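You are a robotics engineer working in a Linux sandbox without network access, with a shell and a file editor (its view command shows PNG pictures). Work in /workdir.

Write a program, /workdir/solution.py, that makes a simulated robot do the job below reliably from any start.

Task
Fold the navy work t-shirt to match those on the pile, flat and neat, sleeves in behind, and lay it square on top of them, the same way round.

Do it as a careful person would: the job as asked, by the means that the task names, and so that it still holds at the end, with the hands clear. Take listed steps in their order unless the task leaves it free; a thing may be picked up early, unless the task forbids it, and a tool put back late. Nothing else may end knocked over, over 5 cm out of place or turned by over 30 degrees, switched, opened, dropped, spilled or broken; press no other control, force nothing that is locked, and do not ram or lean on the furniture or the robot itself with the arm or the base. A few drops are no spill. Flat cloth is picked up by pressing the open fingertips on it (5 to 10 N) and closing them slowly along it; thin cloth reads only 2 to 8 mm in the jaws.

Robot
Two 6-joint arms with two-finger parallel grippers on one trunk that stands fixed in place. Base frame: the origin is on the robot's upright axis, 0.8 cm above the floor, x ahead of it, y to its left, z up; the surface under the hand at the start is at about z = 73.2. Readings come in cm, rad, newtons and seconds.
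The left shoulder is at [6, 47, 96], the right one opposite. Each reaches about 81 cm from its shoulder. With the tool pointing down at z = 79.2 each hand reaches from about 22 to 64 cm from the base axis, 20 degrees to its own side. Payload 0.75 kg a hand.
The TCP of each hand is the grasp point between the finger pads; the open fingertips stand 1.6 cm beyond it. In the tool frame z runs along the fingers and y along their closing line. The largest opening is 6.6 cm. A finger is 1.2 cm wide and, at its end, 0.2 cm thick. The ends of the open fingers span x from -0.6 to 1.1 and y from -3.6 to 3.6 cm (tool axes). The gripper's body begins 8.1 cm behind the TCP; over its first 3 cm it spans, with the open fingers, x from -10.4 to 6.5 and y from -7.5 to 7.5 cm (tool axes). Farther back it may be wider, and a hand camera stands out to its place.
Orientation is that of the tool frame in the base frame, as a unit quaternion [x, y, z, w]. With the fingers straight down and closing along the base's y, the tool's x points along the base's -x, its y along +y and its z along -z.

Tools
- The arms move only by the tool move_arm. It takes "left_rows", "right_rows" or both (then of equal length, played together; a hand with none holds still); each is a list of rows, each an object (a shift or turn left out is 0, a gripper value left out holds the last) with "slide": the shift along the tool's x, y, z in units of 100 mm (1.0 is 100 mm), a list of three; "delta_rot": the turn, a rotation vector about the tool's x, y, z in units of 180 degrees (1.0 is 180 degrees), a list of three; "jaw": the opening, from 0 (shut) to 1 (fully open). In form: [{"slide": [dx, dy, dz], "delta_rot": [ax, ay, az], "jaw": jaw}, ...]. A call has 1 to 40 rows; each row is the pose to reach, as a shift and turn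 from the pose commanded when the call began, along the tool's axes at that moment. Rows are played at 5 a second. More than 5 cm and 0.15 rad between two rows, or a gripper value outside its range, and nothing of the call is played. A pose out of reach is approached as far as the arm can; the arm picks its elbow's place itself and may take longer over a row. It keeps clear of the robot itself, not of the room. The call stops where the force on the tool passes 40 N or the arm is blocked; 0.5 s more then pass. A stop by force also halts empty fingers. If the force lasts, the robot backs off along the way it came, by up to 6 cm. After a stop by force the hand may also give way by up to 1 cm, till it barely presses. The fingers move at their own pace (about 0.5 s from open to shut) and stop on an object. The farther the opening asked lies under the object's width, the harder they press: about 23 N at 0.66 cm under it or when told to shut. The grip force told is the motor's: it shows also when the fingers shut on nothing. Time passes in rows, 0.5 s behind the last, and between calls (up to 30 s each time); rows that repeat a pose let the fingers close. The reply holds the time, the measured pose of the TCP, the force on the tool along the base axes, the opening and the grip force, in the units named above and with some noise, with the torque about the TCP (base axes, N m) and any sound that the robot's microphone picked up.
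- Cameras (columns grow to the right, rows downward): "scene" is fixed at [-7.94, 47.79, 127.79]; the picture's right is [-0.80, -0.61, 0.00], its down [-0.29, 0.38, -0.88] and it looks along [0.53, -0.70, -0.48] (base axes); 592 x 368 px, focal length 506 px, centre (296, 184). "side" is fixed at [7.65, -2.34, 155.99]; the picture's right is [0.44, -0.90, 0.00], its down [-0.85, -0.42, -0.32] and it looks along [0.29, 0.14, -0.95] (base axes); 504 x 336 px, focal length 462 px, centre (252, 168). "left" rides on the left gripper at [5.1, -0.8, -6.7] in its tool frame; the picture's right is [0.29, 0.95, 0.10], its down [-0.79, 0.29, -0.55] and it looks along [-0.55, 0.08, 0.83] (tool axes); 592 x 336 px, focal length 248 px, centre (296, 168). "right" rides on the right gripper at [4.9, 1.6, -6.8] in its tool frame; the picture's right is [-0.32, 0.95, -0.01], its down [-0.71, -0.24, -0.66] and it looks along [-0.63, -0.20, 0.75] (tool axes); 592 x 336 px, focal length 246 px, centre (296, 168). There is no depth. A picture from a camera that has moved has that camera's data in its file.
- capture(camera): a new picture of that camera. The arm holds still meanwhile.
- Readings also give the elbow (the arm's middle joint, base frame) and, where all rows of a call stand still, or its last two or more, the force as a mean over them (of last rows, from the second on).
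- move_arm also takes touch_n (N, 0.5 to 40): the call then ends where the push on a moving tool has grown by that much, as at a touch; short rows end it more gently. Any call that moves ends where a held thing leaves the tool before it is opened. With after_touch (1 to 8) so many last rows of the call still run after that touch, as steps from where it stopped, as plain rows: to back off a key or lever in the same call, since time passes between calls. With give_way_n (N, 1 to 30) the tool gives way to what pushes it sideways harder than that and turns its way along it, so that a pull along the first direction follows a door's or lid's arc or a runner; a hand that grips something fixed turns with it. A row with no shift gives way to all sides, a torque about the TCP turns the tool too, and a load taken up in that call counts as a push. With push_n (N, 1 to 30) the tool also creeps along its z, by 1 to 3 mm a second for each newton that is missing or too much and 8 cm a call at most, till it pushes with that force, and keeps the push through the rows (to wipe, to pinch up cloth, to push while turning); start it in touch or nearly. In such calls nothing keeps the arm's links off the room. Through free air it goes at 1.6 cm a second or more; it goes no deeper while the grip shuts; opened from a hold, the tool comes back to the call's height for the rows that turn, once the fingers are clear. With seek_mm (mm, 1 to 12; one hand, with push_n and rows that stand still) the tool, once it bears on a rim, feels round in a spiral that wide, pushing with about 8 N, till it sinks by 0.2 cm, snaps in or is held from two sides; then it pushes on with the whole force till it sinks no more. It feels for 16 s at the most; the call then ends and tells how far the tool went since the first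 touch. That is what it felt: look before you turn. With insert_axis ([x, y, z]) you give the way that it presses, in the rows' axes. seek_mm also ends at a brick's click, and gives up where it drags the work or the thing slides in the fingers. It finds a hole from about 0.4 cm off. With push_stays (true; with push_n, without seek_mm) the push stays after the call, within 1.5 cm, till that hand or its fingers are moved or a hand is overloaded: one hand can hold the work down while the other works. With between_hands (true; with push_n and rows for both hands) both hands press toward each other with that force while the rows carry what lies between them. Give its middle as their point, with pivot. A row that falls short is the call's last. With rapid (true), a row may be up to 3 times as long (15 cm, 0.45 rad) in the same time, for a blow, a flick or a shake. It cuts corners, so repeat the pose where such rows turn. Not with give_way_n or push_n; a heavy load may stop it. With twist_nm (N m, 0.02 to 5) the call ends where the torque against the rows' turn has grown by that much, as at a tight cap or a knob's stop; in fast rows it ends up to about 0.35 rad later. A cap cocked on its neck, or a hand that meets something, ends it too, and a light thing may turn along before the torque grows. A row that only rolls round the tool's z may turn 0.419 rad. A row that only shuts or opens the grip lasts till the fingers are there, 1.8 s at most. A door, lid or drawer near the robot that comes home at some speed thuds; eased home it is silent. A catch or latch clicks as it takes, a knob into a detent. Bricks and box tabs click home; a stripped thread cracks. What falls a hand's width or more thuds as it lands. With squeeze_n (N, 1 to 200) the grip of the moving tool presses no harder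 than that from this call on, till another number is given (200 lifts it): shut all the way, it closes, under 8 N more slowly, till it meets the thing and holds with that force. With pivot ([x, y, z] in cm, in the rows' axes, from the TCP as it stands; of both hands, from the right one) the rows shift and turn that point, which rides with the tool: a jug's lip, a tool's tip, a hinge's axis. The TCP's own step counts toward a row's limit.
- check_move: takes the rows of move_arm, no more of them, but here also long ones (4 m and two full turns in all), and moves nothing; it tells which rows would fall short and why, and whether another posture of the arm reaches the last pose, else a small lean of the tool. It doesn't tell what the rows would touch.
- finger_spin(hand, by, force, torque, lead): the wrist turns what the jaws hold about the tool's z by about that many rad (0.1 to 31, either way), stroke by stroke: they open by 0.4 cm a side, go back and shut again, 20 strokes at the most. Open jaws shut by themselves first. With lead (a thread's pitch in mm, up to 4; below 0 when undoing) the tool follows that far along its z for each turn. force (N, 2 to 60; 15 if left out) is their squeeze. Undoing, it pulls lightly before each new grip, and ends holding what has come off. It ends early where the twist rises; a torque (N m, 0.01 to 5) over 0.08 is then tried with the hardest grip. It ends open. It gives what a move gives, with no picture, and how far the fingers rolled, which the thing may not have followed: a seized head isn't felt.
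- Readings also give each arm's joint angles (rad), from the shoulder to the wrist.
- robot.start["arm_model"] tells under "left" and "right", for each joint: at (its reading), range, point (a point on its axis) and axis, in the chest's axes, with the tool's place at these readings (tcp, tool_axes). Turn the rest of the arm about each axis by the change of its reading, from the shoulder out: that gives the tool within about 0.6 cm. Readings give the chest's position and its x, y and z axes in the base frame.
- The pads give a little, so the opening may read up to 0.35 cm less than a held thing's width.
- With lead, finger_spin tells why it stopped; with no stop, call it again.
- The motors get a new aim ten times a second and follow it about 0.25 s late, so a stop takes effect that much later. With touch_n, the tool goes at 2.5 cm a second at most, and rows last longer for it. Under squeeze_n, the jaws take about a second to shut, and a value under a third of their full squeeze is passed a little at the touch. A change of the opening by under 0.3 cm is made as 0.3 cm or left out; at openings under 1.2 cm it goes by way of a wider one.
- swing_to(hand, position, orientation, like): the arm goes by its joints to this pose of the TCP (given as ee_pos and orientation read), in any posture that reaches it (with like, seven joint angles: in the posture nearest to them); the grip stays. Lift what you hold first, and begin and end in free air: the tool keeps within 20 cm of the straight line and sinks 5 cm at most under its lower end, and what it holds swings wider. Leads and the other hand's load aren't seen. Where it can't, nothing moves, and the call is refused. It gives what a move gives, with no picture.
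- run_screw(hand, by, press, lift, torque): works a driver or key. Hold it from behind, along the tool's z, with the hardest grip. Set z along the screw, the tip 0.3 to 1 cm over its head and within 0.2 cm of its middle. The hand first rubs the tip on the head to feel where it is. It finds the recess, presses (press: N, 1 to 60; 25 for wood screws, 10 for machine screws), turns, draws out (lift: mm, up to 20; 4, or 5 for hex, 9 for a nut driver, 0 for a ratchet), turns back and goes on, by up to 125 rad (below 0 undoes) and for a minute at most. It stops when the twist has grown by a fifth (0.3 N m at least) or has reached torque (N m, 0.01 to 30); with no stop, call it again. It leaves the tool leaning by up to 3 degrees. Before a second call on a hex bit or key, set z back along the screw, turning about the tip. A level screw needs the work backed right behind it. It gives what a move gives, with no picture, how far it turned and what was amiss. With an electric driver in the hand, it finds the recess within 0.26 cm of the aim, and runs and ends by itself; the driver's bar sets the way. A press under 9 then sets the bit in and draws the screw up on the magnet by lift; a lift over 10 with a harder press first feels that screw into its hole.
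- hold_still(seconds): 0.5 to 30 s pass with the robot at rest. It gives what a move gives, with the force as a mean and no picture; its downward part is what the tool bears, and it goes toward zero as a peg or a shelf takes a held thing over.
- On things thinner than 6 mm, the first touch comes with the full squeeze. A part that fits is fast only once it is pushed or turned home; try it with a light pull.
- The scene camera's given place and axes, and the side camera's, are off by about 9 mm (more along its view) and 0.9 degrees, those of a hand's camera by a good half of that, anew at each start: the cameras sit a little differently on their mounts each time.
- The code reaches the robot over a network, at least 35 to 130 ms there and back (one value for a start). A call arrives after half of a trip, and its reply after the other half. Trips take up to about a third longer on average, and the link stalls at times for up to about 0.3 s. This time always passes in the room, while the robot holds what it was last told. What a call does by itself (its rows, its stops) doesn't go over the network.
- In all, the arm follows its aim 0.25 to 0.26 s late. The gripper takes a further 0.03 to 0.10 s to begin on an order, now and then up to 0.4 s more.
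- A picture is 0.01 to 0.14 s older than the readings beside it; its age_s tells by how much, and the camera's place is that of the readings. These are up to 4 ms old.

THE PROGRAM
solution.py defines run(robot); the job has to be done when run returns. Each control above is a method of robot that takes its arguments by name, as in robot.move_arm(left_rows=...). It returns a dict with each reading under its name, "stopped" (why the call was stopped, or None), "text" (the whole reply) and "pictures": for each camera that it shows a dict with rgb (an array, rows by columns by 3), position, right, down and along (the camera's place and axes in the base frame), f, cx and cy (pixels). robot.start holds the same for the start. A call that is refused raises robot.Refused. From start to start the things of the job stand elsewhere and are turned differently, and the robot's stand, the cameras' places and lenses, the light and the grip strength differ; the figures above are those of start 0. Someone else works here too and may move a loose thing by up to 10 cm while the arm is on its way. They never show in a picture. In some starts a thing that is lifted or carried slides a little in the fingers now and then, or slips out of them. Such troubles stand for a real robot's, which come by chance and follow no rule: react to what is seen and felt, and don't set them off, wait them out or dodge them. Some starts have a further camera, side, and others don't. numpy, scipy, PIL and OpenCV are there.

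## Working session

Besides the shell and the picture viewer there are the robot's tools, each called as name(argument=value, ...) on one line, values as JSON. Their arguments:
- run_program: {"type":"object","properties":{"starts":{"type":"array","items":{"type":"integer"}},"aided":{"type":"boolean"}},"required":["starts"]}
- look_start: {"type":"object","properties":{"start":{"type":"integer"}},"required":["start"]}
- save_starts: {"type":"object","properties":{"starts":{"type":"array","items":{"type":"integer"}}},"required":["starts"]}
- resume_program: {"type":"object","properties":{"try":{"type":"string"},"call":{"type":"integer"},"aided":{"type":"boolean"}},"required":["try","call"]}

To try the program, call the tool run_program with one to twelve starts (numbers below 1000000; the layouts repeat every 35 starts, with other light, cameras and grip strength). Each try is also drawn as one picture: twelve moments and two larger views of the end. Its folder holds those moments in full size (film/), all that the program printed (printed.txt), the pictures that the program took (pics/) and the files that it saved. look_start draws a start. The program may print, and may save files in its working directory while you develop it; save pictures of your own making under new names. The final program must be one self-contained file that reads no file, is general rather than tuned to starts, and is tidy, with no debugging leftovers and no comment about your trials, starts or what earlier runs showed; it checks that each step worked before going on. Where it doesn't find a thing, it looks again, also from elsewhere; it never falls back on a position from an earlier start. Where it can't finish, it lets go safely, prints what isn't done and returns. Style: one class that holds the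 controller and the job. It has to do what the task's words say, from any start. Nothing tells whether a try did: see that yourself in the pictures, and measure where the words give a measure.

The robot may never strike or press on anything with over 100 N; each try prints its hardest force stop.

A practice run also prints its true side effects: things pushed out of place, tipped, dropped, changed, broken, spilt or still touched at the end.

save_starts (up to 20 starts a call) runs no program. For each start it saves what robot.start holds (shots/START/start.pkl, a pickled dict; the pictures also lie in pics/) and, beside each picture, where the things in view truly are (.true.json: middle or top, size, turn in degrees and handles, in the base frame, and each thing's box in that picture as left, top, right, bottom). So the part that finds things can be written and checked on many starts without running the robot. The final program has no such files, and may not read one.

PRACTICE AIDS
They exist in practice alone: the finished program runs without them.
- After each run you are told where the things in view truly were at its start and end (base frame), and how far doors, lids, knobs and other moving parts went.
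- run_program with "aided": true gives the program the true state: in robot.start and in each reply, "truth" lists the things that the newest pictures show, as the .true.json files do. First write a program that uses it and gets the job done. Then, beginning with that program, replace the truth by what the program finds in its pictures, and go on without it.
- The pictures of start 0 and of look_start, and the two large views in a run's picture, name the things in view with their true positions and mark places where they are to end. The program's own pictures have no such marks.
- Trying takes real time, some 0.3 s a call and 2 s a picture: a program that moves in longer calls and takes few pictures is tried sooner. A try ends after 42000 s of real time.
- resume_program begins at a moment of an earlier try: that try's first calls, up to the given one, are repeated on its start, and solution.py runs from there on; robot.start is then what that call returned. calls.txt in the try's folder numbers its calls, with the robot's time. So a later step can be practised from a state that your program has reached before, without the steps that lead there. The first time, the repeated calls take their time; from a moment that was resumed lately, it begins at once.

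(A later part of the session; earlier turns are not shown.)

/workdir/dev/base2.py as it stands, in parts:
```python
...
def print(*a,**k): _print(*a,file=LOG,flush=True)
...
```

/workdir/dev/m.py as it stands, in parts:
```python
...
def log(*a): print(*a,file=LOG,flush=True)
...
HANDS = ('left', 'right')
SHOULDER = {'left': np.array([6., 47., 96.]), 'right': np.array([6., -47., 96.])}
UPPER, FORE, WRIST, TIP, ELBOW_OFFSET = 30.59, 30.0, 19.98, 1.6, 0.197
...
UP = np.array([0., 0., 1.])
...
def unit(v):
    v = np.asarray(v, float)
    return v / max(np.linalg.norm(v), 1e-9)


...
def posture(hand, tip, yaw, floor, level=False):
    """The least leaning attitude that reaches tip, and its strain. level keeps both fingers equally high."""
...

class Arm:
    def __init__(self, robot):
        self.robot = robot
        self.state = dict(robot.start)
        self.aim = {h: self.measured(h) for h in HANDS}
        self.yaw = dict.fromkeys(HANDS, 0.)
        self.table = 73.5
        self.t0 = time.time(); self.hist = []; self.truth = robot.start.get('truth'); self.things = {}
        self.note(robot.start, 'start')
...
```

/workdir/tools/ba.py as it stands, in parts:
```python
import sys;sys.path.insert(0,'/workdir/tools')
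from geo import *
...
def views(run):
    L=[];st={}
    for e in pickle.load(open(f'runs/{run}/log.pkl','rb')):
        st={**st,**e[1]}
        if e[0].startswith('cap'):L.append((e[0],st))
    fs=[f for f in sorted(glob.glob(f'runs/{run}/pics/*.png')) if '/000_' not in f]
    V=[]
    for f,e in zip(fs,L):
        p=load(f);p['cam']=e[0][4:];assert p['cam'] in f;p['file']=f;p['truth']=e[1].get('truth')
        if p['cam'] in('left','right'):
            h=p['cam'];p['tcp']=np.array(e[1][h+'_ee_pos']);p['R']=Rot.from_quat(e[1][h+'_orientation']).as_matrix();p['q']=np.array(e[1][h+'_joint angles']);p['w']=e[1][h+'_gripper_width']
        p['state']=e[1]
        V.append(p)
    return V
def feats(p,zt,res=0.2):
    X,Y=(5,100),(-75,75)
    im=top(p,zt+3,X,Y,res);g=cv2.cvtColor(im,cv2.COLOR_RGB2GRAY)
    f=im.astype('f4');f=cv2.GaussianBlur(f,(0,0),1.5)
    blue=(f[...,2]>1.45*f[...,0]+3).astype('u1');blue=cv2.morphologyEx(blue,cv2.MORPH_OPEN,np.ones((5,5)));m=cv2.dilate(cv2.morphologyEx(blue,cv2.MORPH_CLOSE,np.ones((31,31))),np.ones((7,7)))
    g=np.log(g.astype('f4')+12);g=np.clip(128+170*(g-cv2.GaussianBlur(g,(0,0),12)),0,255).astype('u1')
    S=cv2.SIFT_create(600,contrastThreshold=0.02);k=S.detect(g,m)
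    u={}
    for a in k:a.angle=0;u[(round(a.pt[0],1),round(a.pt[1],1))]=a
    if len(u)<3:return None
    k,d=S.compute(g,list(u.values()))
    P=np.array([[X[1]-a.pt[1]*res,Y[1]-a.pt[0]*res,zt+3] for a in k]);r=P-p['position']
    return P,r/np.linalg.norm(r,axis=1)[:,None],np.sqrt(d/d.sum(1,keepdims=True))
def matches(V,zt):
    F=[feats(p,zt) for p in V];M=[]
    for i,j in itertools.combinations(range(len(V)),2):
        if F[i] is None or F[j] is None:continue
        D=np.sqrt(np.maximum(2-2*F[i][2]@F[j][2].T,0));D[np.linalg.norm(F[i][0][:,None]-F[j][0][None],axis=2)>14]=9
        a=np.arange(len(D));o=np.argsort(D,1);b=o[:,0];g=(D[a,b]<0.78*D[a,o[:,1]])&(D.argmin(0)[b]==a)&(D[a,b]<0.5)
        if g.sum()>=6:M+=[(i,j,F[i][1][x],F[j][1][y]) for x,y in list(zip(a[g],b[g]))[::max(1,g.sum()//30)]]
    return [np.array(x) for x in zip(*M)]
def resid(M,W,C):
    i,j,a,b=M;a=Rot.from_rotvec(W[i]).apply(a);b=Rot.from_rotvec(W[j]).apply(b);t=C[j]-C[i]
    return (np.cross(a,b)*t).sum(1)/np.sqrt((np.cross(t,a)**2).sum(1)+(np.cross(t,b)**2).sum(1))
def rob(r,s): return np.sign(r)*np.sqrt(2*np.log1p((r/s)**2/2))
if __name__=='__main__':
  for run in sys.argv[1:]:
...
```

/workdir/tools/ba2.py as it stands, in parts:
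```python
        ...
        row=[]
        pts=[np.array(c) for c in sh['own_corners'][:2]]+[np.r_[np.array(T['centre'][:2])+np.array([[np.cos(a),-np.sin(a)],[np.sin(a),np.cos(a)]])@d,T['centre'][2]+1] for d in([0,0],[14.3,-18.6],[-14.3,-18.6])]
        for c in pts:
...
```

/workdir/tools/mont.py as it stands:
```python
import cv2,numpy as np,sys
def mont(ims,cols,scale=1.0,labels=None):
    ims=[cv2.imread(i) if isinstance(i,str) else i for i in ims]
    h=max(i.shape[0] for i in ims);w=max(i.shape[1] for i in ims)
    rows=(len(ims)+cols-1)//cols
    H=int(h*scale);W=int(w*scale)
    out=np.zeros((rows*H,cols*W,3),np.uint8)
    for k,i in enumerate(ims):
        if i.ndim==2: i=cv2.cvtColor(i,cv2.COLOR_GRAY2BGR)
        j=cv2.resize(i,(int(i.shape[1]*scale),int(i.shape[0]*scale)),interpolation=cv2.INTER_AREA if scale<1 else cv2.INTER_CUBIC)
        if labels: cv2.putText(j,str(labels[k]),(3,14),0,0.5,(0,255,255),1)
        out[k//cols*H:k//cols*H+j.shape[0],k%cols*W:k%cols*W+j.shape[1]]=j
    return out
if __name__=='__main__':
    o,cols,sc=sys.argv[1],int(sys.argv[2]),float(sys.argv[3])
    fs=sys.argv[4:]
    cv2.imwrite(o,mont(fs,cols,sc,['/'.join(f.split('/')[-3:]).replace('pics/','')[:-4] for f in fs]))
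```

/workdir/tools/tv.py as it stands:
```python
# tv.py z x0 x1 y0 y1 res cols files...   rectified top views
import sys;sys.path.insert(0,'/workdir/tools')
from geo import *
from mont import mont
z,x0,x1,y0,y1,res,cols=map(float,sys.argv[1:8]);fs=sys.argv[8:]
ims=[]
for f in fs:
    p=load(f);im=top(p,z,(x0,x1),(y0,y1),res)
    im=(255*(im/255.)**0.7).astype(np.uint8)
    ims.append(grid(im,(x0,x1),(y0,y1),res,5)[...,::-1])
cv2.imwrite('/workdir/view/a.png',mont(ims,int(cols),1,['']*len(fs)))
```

```bash
cd /workdir; cat > tools/v.py <<'E'
import sys,os,itertools,time;sys.path.insert(0,'/workdir/tools')
from geo import *
from scipy.optimize import least_squares
from scipy.spatial.transform import Rotation
np.set_printoptions(precision=2,suppress=True,linewidth=170)
_s=open('/workdir/dev/m.py').read();exec(_s[_s.index('HANDS ='):_s.index('class Arm')])
from ba import feats,matches,resid,rob
ARM_DOUBT=np.r_[np.radians([.5,.5,.7,2.5,1.5,3]),np.radians([.4,.4,1.5,1.]),np.radians([.4]*3),[.3]*3]
def levers(hand,tip,axes,point):
    z=axes[:,2];s=SHOULDER[hand];wrist=tip-(WRIST+TIP)*z;w=wrist-s
    out=unit(w*[1,1,0]);side=np.cross(UP,out)
    bend=np.arccos(np.clip((w@w-UPPER**2-FORE**2)/(2*UPPER*FORE),-1,1))
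    upper=np.arctan2(w@out,w[2])-np.arctan2(FORE*np.sin(bend),UPPER+FORE*np.cos(bend))
    elbow=s+UPPER*(np.sin(upper)*out+np.cos(upper)*UP);fore=unit(wrist-elbow)
    pitch=np.cross(fore,z);pitch=unit(pitch*np.sign(pitch@side)+0.02*side)
    A=np.array([UP,side,side,fore,pitch,z]);P=np.array([s,s,elbow,wrist,wrist,wrist])
    J=np.hstack([A,np.cross(A,point-P)]).T
    load=np.cross(A,tip-P)[:,2]/[1,50,40,10,10,1]
    return np.hstack([J,(J*load)[:,1:5],np.kron(np.eye(2),axes)])*ARM_DOUBT
def loadviews(d):
    L=[];st={}
    for e in pickle.load(open(f'{d}/log.pkl','rb')):
        st={**st,**e[1]}
        if e[0].startswith('cap'):L.append((e[0],st))
    fs=[f for f in sorted(glob.glob(f'{d}/pics/*.png')) if '/000_' not in f];V=[]
    for f,e in zip(fs,L):
        p=load(f);p['cam']=h=e[0][4:];p['truth']=e[1].get('truth');B=np.zeros((6,44));p['file']=f
        if h in HANDS:
            p['R']=Rotation.from_quat(e[1][h+'_orientation']).as_matrix();p['tip']=np.array(e[1][h+'_ee_pos'])+TIP*p['R'][:,2]
            o=16*(h=='right');B[:,o:o+16]=levers(h,p['tip'],p['R'],p['position'])
        else:
            o=32+6*(h=='side');B[:,o:o+6]=np.diag([.01]*3+[.6]*3)
        p['B']=B;V.append(p)
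    return V
def fix(p,x):
    p=dict(p);y=p['B']@x;R=Rotation.from_rotvec(y[:3]);p['position']=p['position']+y[3:]
    for k in('right','down','along'):p[k]=R.apply(p[k])
    return p
def calib(V):
    M=matches(V,74.);B=np.array([p['B'] for p in V]);C0=np.array([p['position'] for p in V]);x=np.zeros(44)
    for s in(.05,.015,.004):
        def f(x):
            y=B@x;return np.r_[rob(resid(M,y[:,:3],C0+y[:,3:]),s),x]
        x=least_squares(f,x,max_nfev=25).x
    y=B@x;r=resid(M,y[:,:3],C0+y[:,3:]);i,j,a,b=M
    a=Rotation.from_rotvec(y[i,:3]).apply(a);b=Rotation.from_rotvec(y[j,:3]).apply(b);C=C0+y[:,3:];n=np.cross(a,b)
    t=(np.cross(C[j]-C[i],b)*n).sum(1)/(n*n).sum(1);P=C[i]+t[:,None]*a
    return x,r,P[(abs(r)<.005)&(np.linalg.norm(n,axis=1)>.15)]
if __name__=='__main__':
    out={}
    for s in map(int,sys.argv[1:]):
        d=glob.glob(f'runs/01[678]_start{s}')[0];V=loadviews(d);V=V[:16 if V[3]['cam']=='side' else 15]
        sh=[t for p in V for t in p['truth'] or [] if t['name'].startswith('navy')][0];zt=sh['own_corners'][0][2]-0.15
        t0=time.time();x,r,P=calib(V);T=sorted([t for p in V for t in p['truth'] or [] if t['name'].startswith('fold')],key=lambda t:t['centre'][2])[-1]
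        near=np.linalg.norm(P[:,:2]-T['centre'][:2],axis=1)<10
        print(s,'n',len(r),'inl %.2f med %.2f t %.1f'%(np.mean(abs(r)<.008),np.median(abs(r))*240,time.time()-t0),'z pct',np.percentile(P[:,2],[5,25,50,75])-zt,'pile',near.sum(),np.round(np.median(P[near,2])-zt,2))
        pickle.dump(dict(V=[fix(p,x) for p in V],x=x,zt=zt,sh=sh,pile=T),open(f'/tmp/cal{s}.pkl','wb'))
E
(OMP_NUM_THREADS=1 python3 tools/v.py $(seq 0 17) > /tmp/a.txt 2>&1 & OMP_NUM_THREADS=1 python3 tools/v.py $(seq 18 34) > /tmp/b.txt 2>&1; wait); cat /tmp/a.txt /tmp/b.txt
```

```text
numpy/_core/fromnumeric.py:3860: RuntimeWarning: Mean of empty slice.
  return _methods._mean(a, axis=axis, dtype=dtype,
numpy/_core/_methods.py:144: RuntimeWarning: invalid value encountered in scalar divide
  ret = ret.dtype.type(ret / rcount)
0 n 1329 inl 0.90 med 0.29 t 2.6 z pct [0.39 2.21 2.75 3.39] pile 230 2.59
1 n 1628 inl 0.89 med 0.33 t 3.0 z pct [0.15 2.07 3.02 3.62] pile 156 3.09
2 n 1035 inl 0.86 med 0.35 t 2.6 z pct [0.04 1.84 2.71 3.17] pile 198 2.87
3 n 1447 inl 0.86 med 0.33 t 2.7 z pct [0.2  1.26 2.83 3.5 ] pile 158 3.29
4 n 1470 inl 0.89 med 0.37 t 2.7 z pct [0.3  2.08 2.99 3.71] pile 86 3.01
5 n 1695 inl 0.84 med 0.36 t 2.8 z pct [-0.15  1.01  2.7   3.52] pile 114 2.89
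6 n 1571 inl 0.88 med 0.34 t 2.7 z pct [0.13 1.89 2.99 3.72] pile 60 2.97
7 n 1611 inl 0.86 med 0.37 t 2.8 z pct [0.78 2.08 3.46 4.23] pile 77 3.91
8 n 1865 inl 0.88 med 0.39 t 2.9 z pct [-0.23  1.39  2.79  3.53] pile 69 3.05
9 n 2016 inl 0.90 med 0.31 t 3.0 z pct [0.19 2.32 3.15 3.56] pile 376 3.25
10 n 1673 inl 0.90 med 0.34 t 2.9 z pct [0.47 2.2  3.15 3.89] pile 134 3.22
11 n 1661 inl 0.91 med 0.28 t 2.9 z pct [0.63 2.38 3.06 3.56] pile 261 3.0
12 n 1519 inl 0.86 med 0.39 t 2.9 z pct [0.16 1.69 2.74 3.45] pile 83 2.97
13 n 1805 inl 0.90 med 0.32 t 3.0 z pct [0.48 2.18 3.42 4.05] pile 128 3.77
14 n 1159 inl 0.89 med 0.34 t 2.7 z pct [-0.41  1.13  2.4   3.24] pile 0 nan
15 n 1660 inl 0.91 med 0.33 t 2.8 z pct [0.12 1.81 2.9  3.57] pile 89 2.96
16 n 1746 inl 0.90 med 0.32 t 2.8 z pct [0.2  2.   2.94 3.44] pile 218 3.03
17 n 1964 inl 0.89 med 0.38 t 2.7 z pct [-0.32  1.47  2.55  3.18] pile 151 2.63
numpy/_core/fromnumeric.py:3860: RuntimeWarning: Mean of empty slice.
  return _methods._mean(a, axis=axis, dtype=dtype,
numpy/_core/_methods.py:144: RuntimeWarning: invalid value encountered in scalar divide
  ret = ret.dtype.type(ret / rcount)
18 n 1164 inl 0.88 med 0.30 t 2.6 z pct [1.56 3.36 4.26 4.68] pile 200 4.32
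19 n 1145 inl 0.90 med 0.32 t 2.7 z pct [-0.05  1.24  2.68  3.32] pile 114 3.03
20 n 1831 inl 0.87 med 0.34 t 2.8 z pct [0.26 1.87 3.17 3.87] pile 56 3.38
21 n 1309 inl 0.89 med 0.33 t 2.7 z pct [0.15 1.9  2.95 3.6 ] pile 186 3.1
22 n 1784 inl 0.86 med 0.34 t 2.8 z pct [0.4  2.31 3.2  3.66] pile 290 3.39
23 n 1666 inl 0.89 med 0.32 t 2.8 z pct [-0.11  1.6   2.73  3.38] pile 176 2.91
24 n 1022 inl 0.86 med 0.42 t 2.7 z pct [-0.65  1.17  2.43  3.21] pile 0 nan
25 n 889 inl 0.89 med 0.29 t 2.4 z pct [0.79 2.44 3.18 3.71] pile 135 3.14
26 n 2128 inl 0.89 med 0.38 t 2.9 z pct [0.21 1.85 3.03 3.64] pile 240 3.2
27 n 1035 inl 0.87 med 0.39 t 2.6 z pct [0.02 1.75 2.81 3.64] pile 45 2.99
28 n 1397 inl 0.91 med 0.31 t 2.7 z pct [0.55 2.26 3.4  3.97] pile 169 3.74
29 n 1374 inl 0.90 med 0.33 t 2.7 z pct [0.44 1.91 3.08 3.68] pile 113 3.13
30 n 1633 inl 0.90 med 0.25 t 2.8 z pct [0.46 2.29 3.26 3.73] pile 155 3.45
31 n 1611 inl 0.89 med 0.39 t 3.0 z pct [0.26 2.02 2.87 3.56] pile 180 2.84
32 n 1078 inl 0.87 med 0.40 t 2.7 z pct [0.29 1.62 3.05 3.85] pile 61 3.14
33 n 1481 inl 0.88 med 0.33 t 2.9 z pct [0.33 2.42 3.23 3.72] pile 254 3.46
34 n 1274 inl 0.89 med 0.31 t 2.7 z pct [0.6  2.31 3.15 3.75] pile 146 3.29
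```

```bash
cd /workdir; cat > /tmp/c.py <<'E'
import sys;sys.path.insert(0,'tools')
from v import *
from mont import mont
def classify(p,zt):
    rgb=cv2.GaussianBlur(p['rgb'].astype('f4'),(0,0),0.8)
    t=top(p,zt,(20,80),(-65,50),1.).reshape(-1,3).astype('f4');t=t[t.sum(1)>0]
    lum=t.min(1);white=np.median(t[lum>=np.percentile(lum,90)],0)
    n=rgb/white;blue=(n[...,2]+.03)/(n[...,0]+.03)
    cloth=blue>1.3;table=(n.min(2)>0.55)&(np.ptp(n,axis=2)<0.12)
    cloth&=(n[...,2]+.03)/(n[...,1]+.03)>1.2
    return cloth,table,white,n
ims=[]
for s in range(35):
    D=pickle.load(open(f'/tmp/cal{s}.pkl','rb'));zt=D['zt'];X,Y=(-20,100),(-95,80);S=[];W=[];o=''
    for k,p in enumerate(D['V']):
        c,t,w,n=classify(p,zt)
        if k in(0,1,7,13):
            dark=(n.max(2)<.4)&~c
            o+=f" |{w.astype(int)} c{np.median(n[c],0)} f{np.median(n[-60:,:150].reshape(-1,3),0)}" if k in(7,13) else ''
        q=dict(p,rgb=np.dstack([np.clip(n*200,0,255),255.*(c|(n.max(2)>.5))]).astype('u1'));im=top(q,zt,X,Y,.8).astype('f4')
        S.append(im[...,:3]);W.append((im[...,3]>200)+0.01*(im[...,:3].sum(2)>0))
    S,W=np.array(S),np.array(W)[...,None];m=((S*W).sum(0)/(W.sum(0)+1e-6)).astype('u1')[...,::-1].copy()
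    f=lambda x,y:(int((Y[1]-y)/.8),int((X[1]-x)/.8))
    cv2.rectangle(m,f(29,-22),f(56,47),(0,0,255),1);ims.append(m)
    if s%3==0:print(s,o)
cv2.imwrite('view/a.png',mont(ims,6,1,list(range(35))))
E
python3 /tmp/c.py
```

```text
0  |[152 155 164] c[0.24 0.28 0.4 ] f[0.22 0.23 0.22] |[160 152 176] c[0.27 0.32 0.46] f[0.24 0.24 0.24]
3  |[223 222 248] c[0.2  0.24 0.36] f[0.14 0.14 0.13] |[200 206 215] c[0.22 0.28 0.42] f[0.14 0.14 0.14]
6  |[169 182 196] c[0.22 0.24 0.37] f[0.15 0.14 0.14] |[214 228 238] c[0.27 0.3  0.44] f[0.17 0.17 0.17]
9  |[156 179 192] c[0.18 0.21 0.32] f[0.7 0.7 0.7] |[166 175 203] c[0.23 0.28 0.38] f[0.19 0.19 0.19]
12  |[191 201 220] c[0.27 0.29 0.41] f[0.17 0.17 0.17] |[149 169 192] c[0.32 0.35 0.51] f[0.15 0.15 0.16]
15  |[202 197 242] c[0.26 0.29 0.43] f[0.17 0.18 0.18] |[181 173 204] c[0.27 0.32 0.48] f[0.18 0.18 0.19]
18  |[177 194 204] c[0.23 0.27 0.39] f[0.84 0.84 0.85] |[188 203 210] c[0.28 0.31 0.46] f[0.17 0.18 0.18]
21  |[173 175 202] c[0.27 0.3  0.45] f[0.24 0.23 0.23] |[194 223 242] c[0.28 0.33 0.5 ] f[0.23 0.23 0.23]
24  |[186 186 220] c[0.3  0.34 0.49] f[0.14 0.14 0.14] |[155 162 183] c[0.27 0.32 0.45] f[0.19 0.19 0.18]
27  |[164 153 174] c[0.26 0.29 0.44] f[0.2  0.19 0.18] |[188 178 177] c[0.31 0.35 0.51] f[0.21 0.2  0.19]
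30  |[169 188 225] c[0.22 0.25 0.38] f[0.91 0.91 0.92] |[209 219 255] c[0.27 0.29 0.46] f[0.15 0.14 0.14]
33  |[147 142 154] c[0.22 0.26 0.38] f[0.19 0.19 0.19] |[163 174 177] c[0.26 0.3  0.42] f[0.25 0.26 0.24]
```

View /workdir/view/a.png

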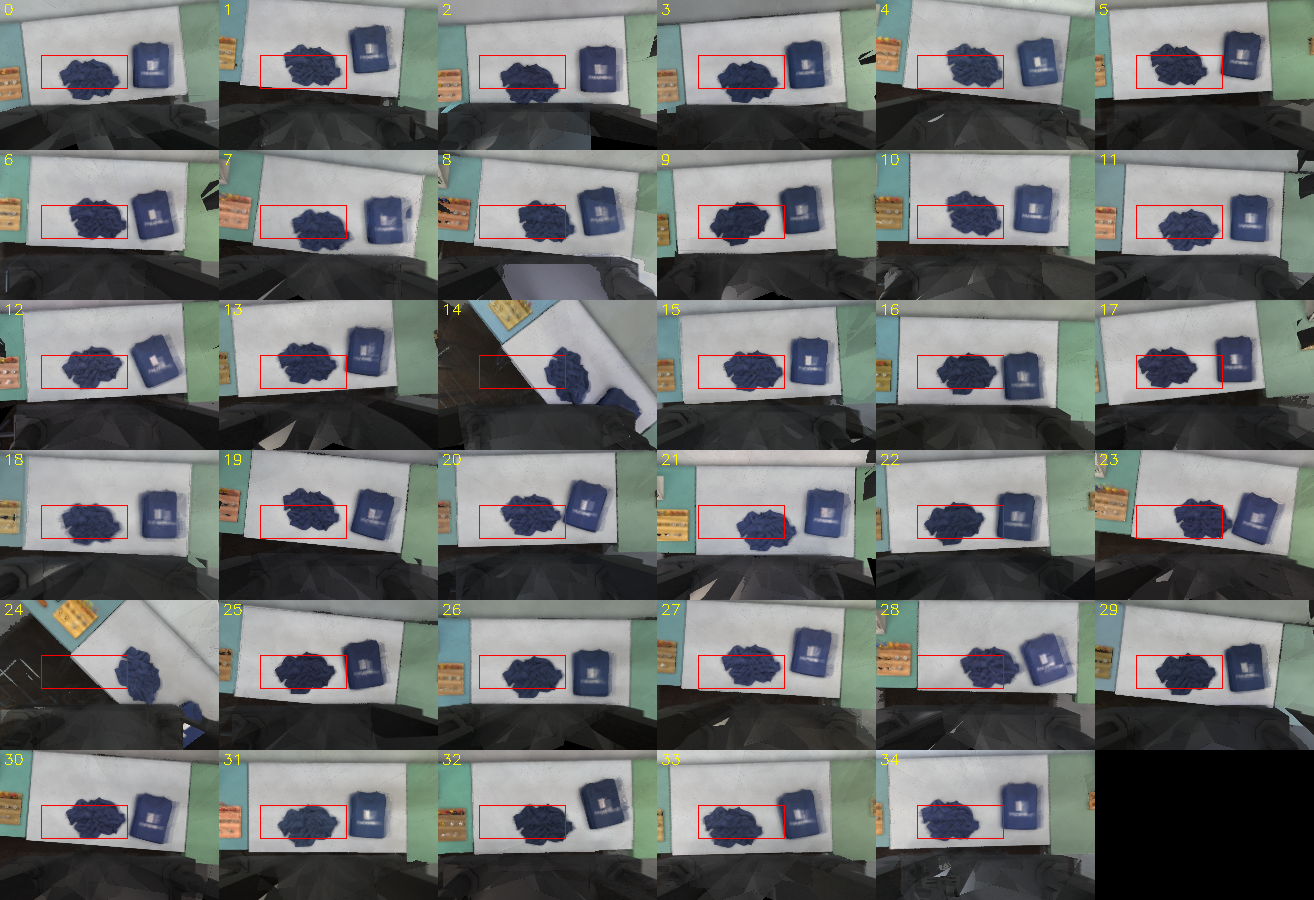

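```bash
cd /workdir
cat > /tmp/c.py <<'E'
import sys;sys.path.insert(0,'tools')
from v import *
from mont import mont
ims=[]
for s,ks in((1,(-10,-2)),(2,(-10,-3))):
    D=pickle.load(open(f'/tmp/cal{s}.pkl','rb'));zt=D['zt'];c=D['sh']['centre'];X,Y=(c[0]-22,c[0]+20),(c[1]-27,c[1]+29)
    for k in ks:
        im=top(D['V'][k],zt+.4,X,Y,.09);im=(255*np.clip(im/160.,0,1)**.8).astype('u1')[...,::-1].copy()
        for q in D['sh']['own_corners']+[D['sh']['neck']]:cv2.circle(im,(int((Y[1]-q[1])/.09),int((X[1]-q[0])/.09)),3,(0,0,255),-1)
        ims.append(im)
cv2.imwrite('view/a.png',mont(ims,2,1))
E
python3 /tmp/c.py
```

```text
(no output)
```

View /workdir/view/a.png

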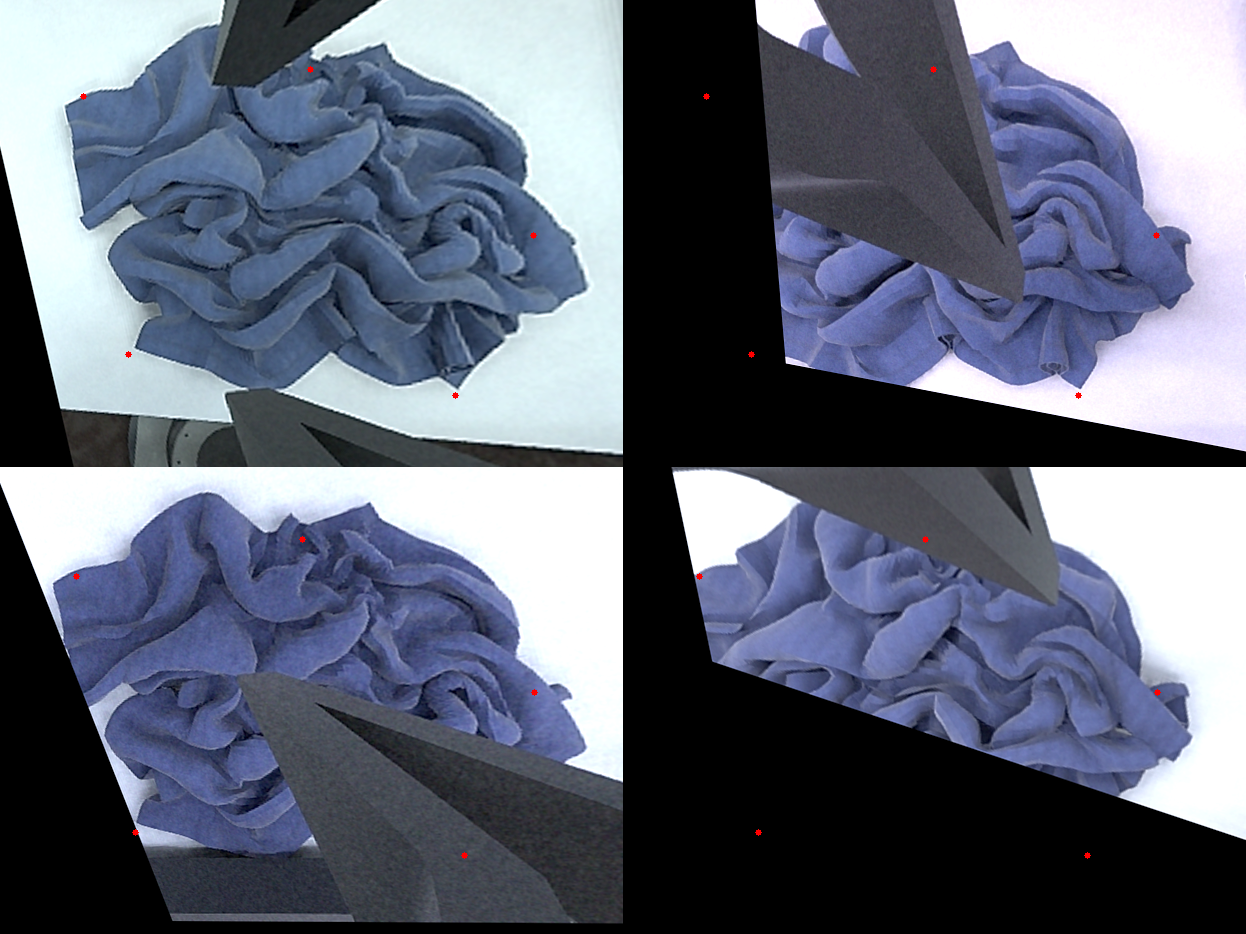

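```bash
cd /workdir; python3 tools/tv.py 73.8 15 80 -45 35 0.125 2 $(for s in 5 9 30; do ls runs/014_start$s/pics/*side.png | sed -n 2p; done) $(ls runs/014_start10/pics/*left.png | sed -n 2p); grep -h seen runs/014_start*/log.txt | grep "'side', 'left', 'right'" | sed 's/.*own_corners//'
```

```text
': [[71.4, -19.5, 76.5], [57.7, 22.8, 74.9], [39.8, 20.3, 73.2], [41.0, -28.2, 75.0]], 'lies_open': 0.5, 'neck': [28.0, -9.5, 73.3]}
': [[68.2, -22.1, 75.9], [57.5, 22.1, 74.6], [39.5, 20.9, 73.9], [39.1, -28.9, 79.3]], 'lies_open': 0.52, 'neck': [26.7, -9.5, 73.8]}
': [[67.8, -19.4, 76.8], [57.7, 22.6, 73.7], [36.8, 22.0, 73.5], [42.7, -29.1, 77.7]], 'lies_open': 0.49, 'neck': [30.4, -8.6, 73.6]}
': [[71.8, -19.9, 74.2], [62.4, 22.3, 74.3], [37.8, 22.8, 73.3], [42.2, -25.3, 77.2]], 'lies_open': 0.53, 'neck': [28.0, -5.1, 73.4]}
```

View /workdir/view/a.png

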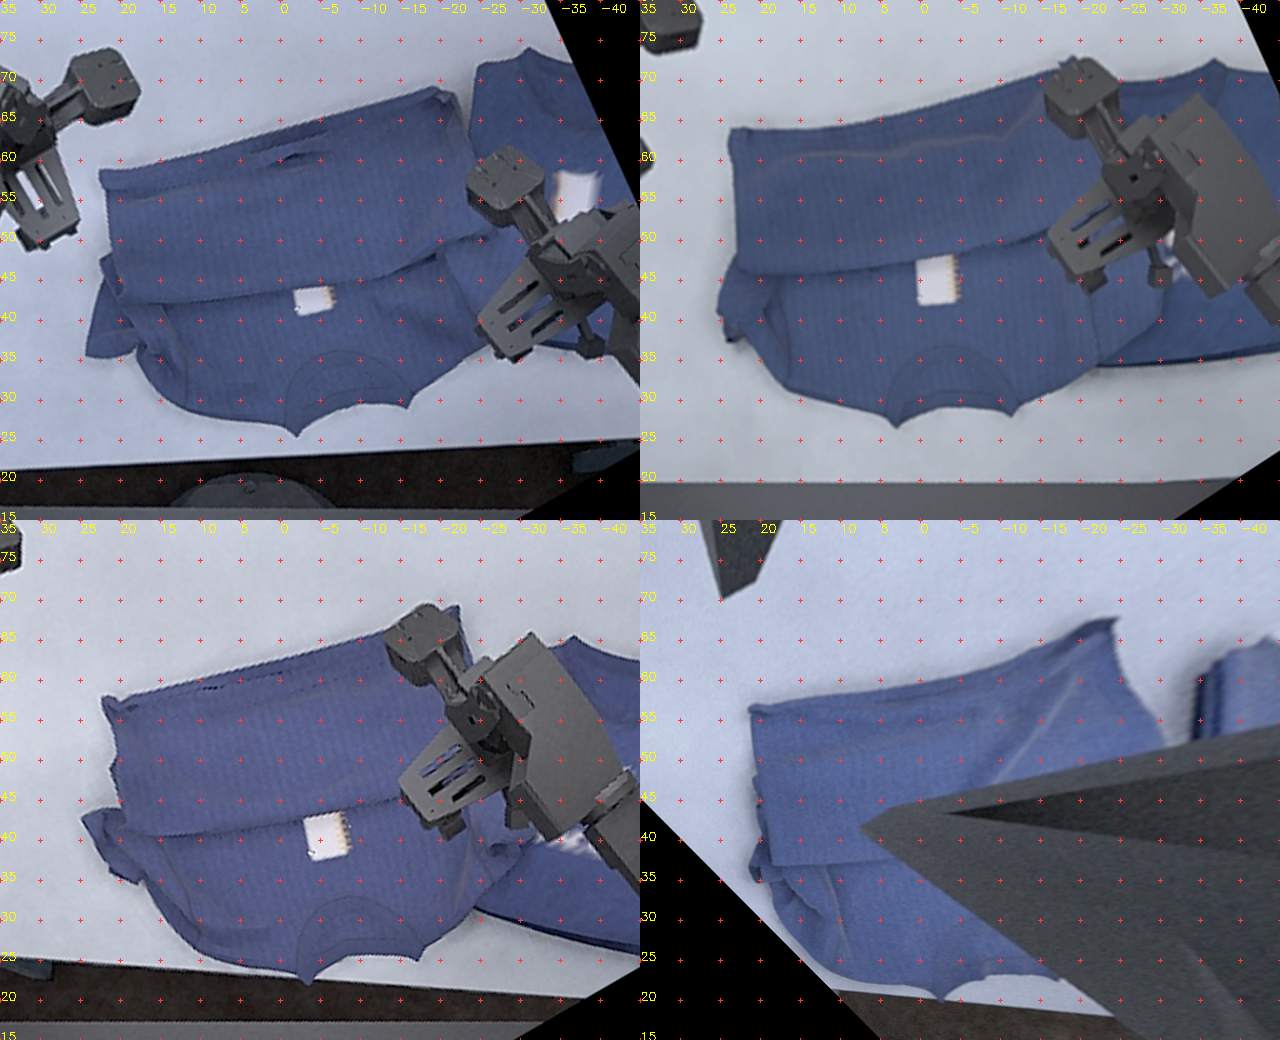

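```bash
cd /workdir; cat > /tmp/k.py <<'E'
import sys;sys.path.insert(0,'tools')
from v import *
T=74.
print('right mid pinch min yaw; rows x, cols y 10..24')
for x in(27,29,31,33,35,38):
    print(x,[next((a for a in range(0,90,3) if posture('right',np.array([x,y,T]),a,T,True)[1]==0),None) for y in range(8,26,2)])
H=heading
def ok(h,p,z,yaw): return posture(h,np.r_[p,T+z],yaw,T)[1]==0
for flip in(0,-180):
  for run in(39,34):
    for A in(10,15,20,25,30,35):
        best=None
        for nx in np.arange(22,36,1.):
            for ny in np.arange(-30,0,.5):
                N=np.array([nx,ny]);Rr=N-25*H(A+90)
                if ok('left',N,6,A+90+flip) and ok('left',N+run*H(A),40,A+90+flip) and ok('right',Rr+run*H(A),40,A+120):
                    e=ny+1.4+(50-nx)*np.tan(np.radians(A))
                    if best is None or e<best[0]:best=(e.round(1),N,(N+17.6*H(A)-12.5*H(A+90)).round(1),np.degrees(np.arccos(-posture('left',np.r_[N,T+6],A+90+flip,T)[0][2,2])).round())
                    break
        print(flip,run,A,best)
E
python3 /tmp/k.py; grep -A2 -E 'pinch|press' runs/014_start30/log.txt | cut -c1-140 | head -40
```

```text
right mid pinch min yaw; rows x, cols y 10..24
27 [0, 81, 81, 84, 84, 84, 84, None, None]
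29 [0, 6, 66, 69, 72, 75, 75, None, None]
31 [0, 3, 21, 48, 57, 60, 63, None, None]
33 [0, 6, 15, 24, 36, 45, 63, None, None]
35 [0, 6, 15, 24, 36, 48, None, None, None]
38 [3, 12, 18, 30, 39, None, None, None, None]
0 39 10 (np.float64(-9.7), array([ 22., -16.]), array([ 41.5, -25.3]), np.float64(26.0))
0 39 15 (np.float64(-8.2), array([ 26., -16.]), array([ 46.2, -23.5]), np.float64(32.0))
0 39 20 (np.float64(-9.2), array([ 27., -19.]), array([ 47.8, -24.7]), np.float64(50.0))
0 39 25 (np.float64(-10.3), array([ 29. , -21.5]), array([ 50.2, -25.4]), np.float64(50.0))
0 39 30 (np.float64(-11.2), array([ 32., -23.]), array([ 53.5, -25. ]), np.float64(52.0))
0 39 35 (np.float64(-10.2), array([ 33. , -23.5]), array([ 54.6, -23.6]), np.float64(52.0))
0 34 10 (np.float64(-11.2), array([ 25., -17.]), array([ 44.5, -26.3]), np.float64(36.0))
0 34 15 (np.float64(-11.4), array([ 25. , -19.5]), array([ 45.2, -27. ]), np.float64(50.0))
0 34 20 (np.float64(-11.6), array([ 28., -21.]), array([ 48.8, -26.7]), np.float64(46.0))
0 34 25 (np.float64(-12.3), array([ 30., -23.]), array([ 51.2, -26.9]), np.float64(48.0))
0 34 30 (np.float64(-12.4), array([ 34., -23.]), array([ 55.5, -25. ]), np.float64(52.0))
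0 34 35 (np.float64(-11.1), array([ 35., -23.]), array([ 56.6, -23.1]), np.float64(54.0))
-180 39 10 (np.float64(-9.7), array([ 22., -16.]), array([ 41.5, -25.3]), np.float64(18.0))
-180 39 15 (np.float64(-11.1), array([ 22., -20.]), array([ 42.2, -27.5]), np.float64(48.0))
-180 39 20 (np.float64(-9.9), array([ 26., -20.]), array([ 46.8, -25.7]), np.float64(44.0))
-180 39 25 (np.float64(-10.9), array([ 27., -23.]), array([ 48.2, -26.9]), np.float64(58.0))
-180 39 30 (np.float64(-11.6), array([ 31., -24.]), array([ 52.5, -26. ]), np.float64(50.0))
-180 39 35 (np.float64(-11.2), array([ 33. , -24.5]), array([ 54.6, -24.6]), np.float64(62.0))
-180 34 10 (np.float64(-12.7), array([ 22., -19.]), array([ 41.5, -28.3]), np.float64(42.0))
-180 34 15 (np.float64(-11.7), array([ 26. , -19.5]), array([ 46.2, -27. ]), np.float64(38.0))
-180 34 20 (np.float64(-12.9), array([ 26., -23.]), array([ 46.8, -28.7]), np.float64(54.0))
-180 34 25 (np.float64(-12.8), array([ 29., -24.]), array([ 50.2, -27.9]), np.float64(52.0))
-180 34 30 (np.float64(-12.8), array([ 33., -24.]), array([ 54.5, -26. ]), np.float64(56.0))
-180 34 35 (np.float64(-11.6), array([ 35. , -23.5]), array([ 56.6, -23.6]), np.float64(58.0))
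[  19.7 t=5.2 #4] press
    l tip=[32.29 16.77 73.84] err=[-0.09  0.53 -0.01] lean=0 F=[-3.0, 3.6, 7.3] w=3.99 g=0.0
    r tip=[ 34.91 -12.17  73.85] err=[-0.46 -0.28  0.  ] lean=0 F=[-3.1, -4.0, 9.5] w=3.99 g=0.2
[  35.9 t=6.4 #5] pinch
    l tip=[32.36 16.57 73.81] err=[-0.03  0.33 -0.04] lean=0 F=[-1.6, 1.7, 7.8] w=0.24 g=33.1
    r tip=[ 35.04 -12.    73.81] err=[-0.32 -0.11 -0.04] lean=0 F=[-3.1, -1.3, 8.7] w=0.17 g=33.5
--
[ 243.8 t=30.8 #15] press
    l tip=[57.8  13.36 74.15] err=[-0.14  0.22  0.09] lean=11 F=[-7.7, 6.4, 10.3] w=3.6 g=0.0
    r tip=[26.21  4.96 73.8 ] err=[-0.36 -0.39 -0.1 ] lean=4 F=[-2.8, -6.7, 8.8] w=3.6 g=0.4
[ 345.9 t=36.4 #16] pinch
    l tip=[58.09 13.25 74.11] err=[0.15 0.11 0.05] lean=11 F=[-0.5, 0.1, 11.6] w=0.56 g=3.8
    r tip=[26.3   5.13 73.79] err=[-0.26 -0.22 -0.1 ] lean=4 F=[-0.3, -2.0, 8.5] w=0.32 g=25.6
```

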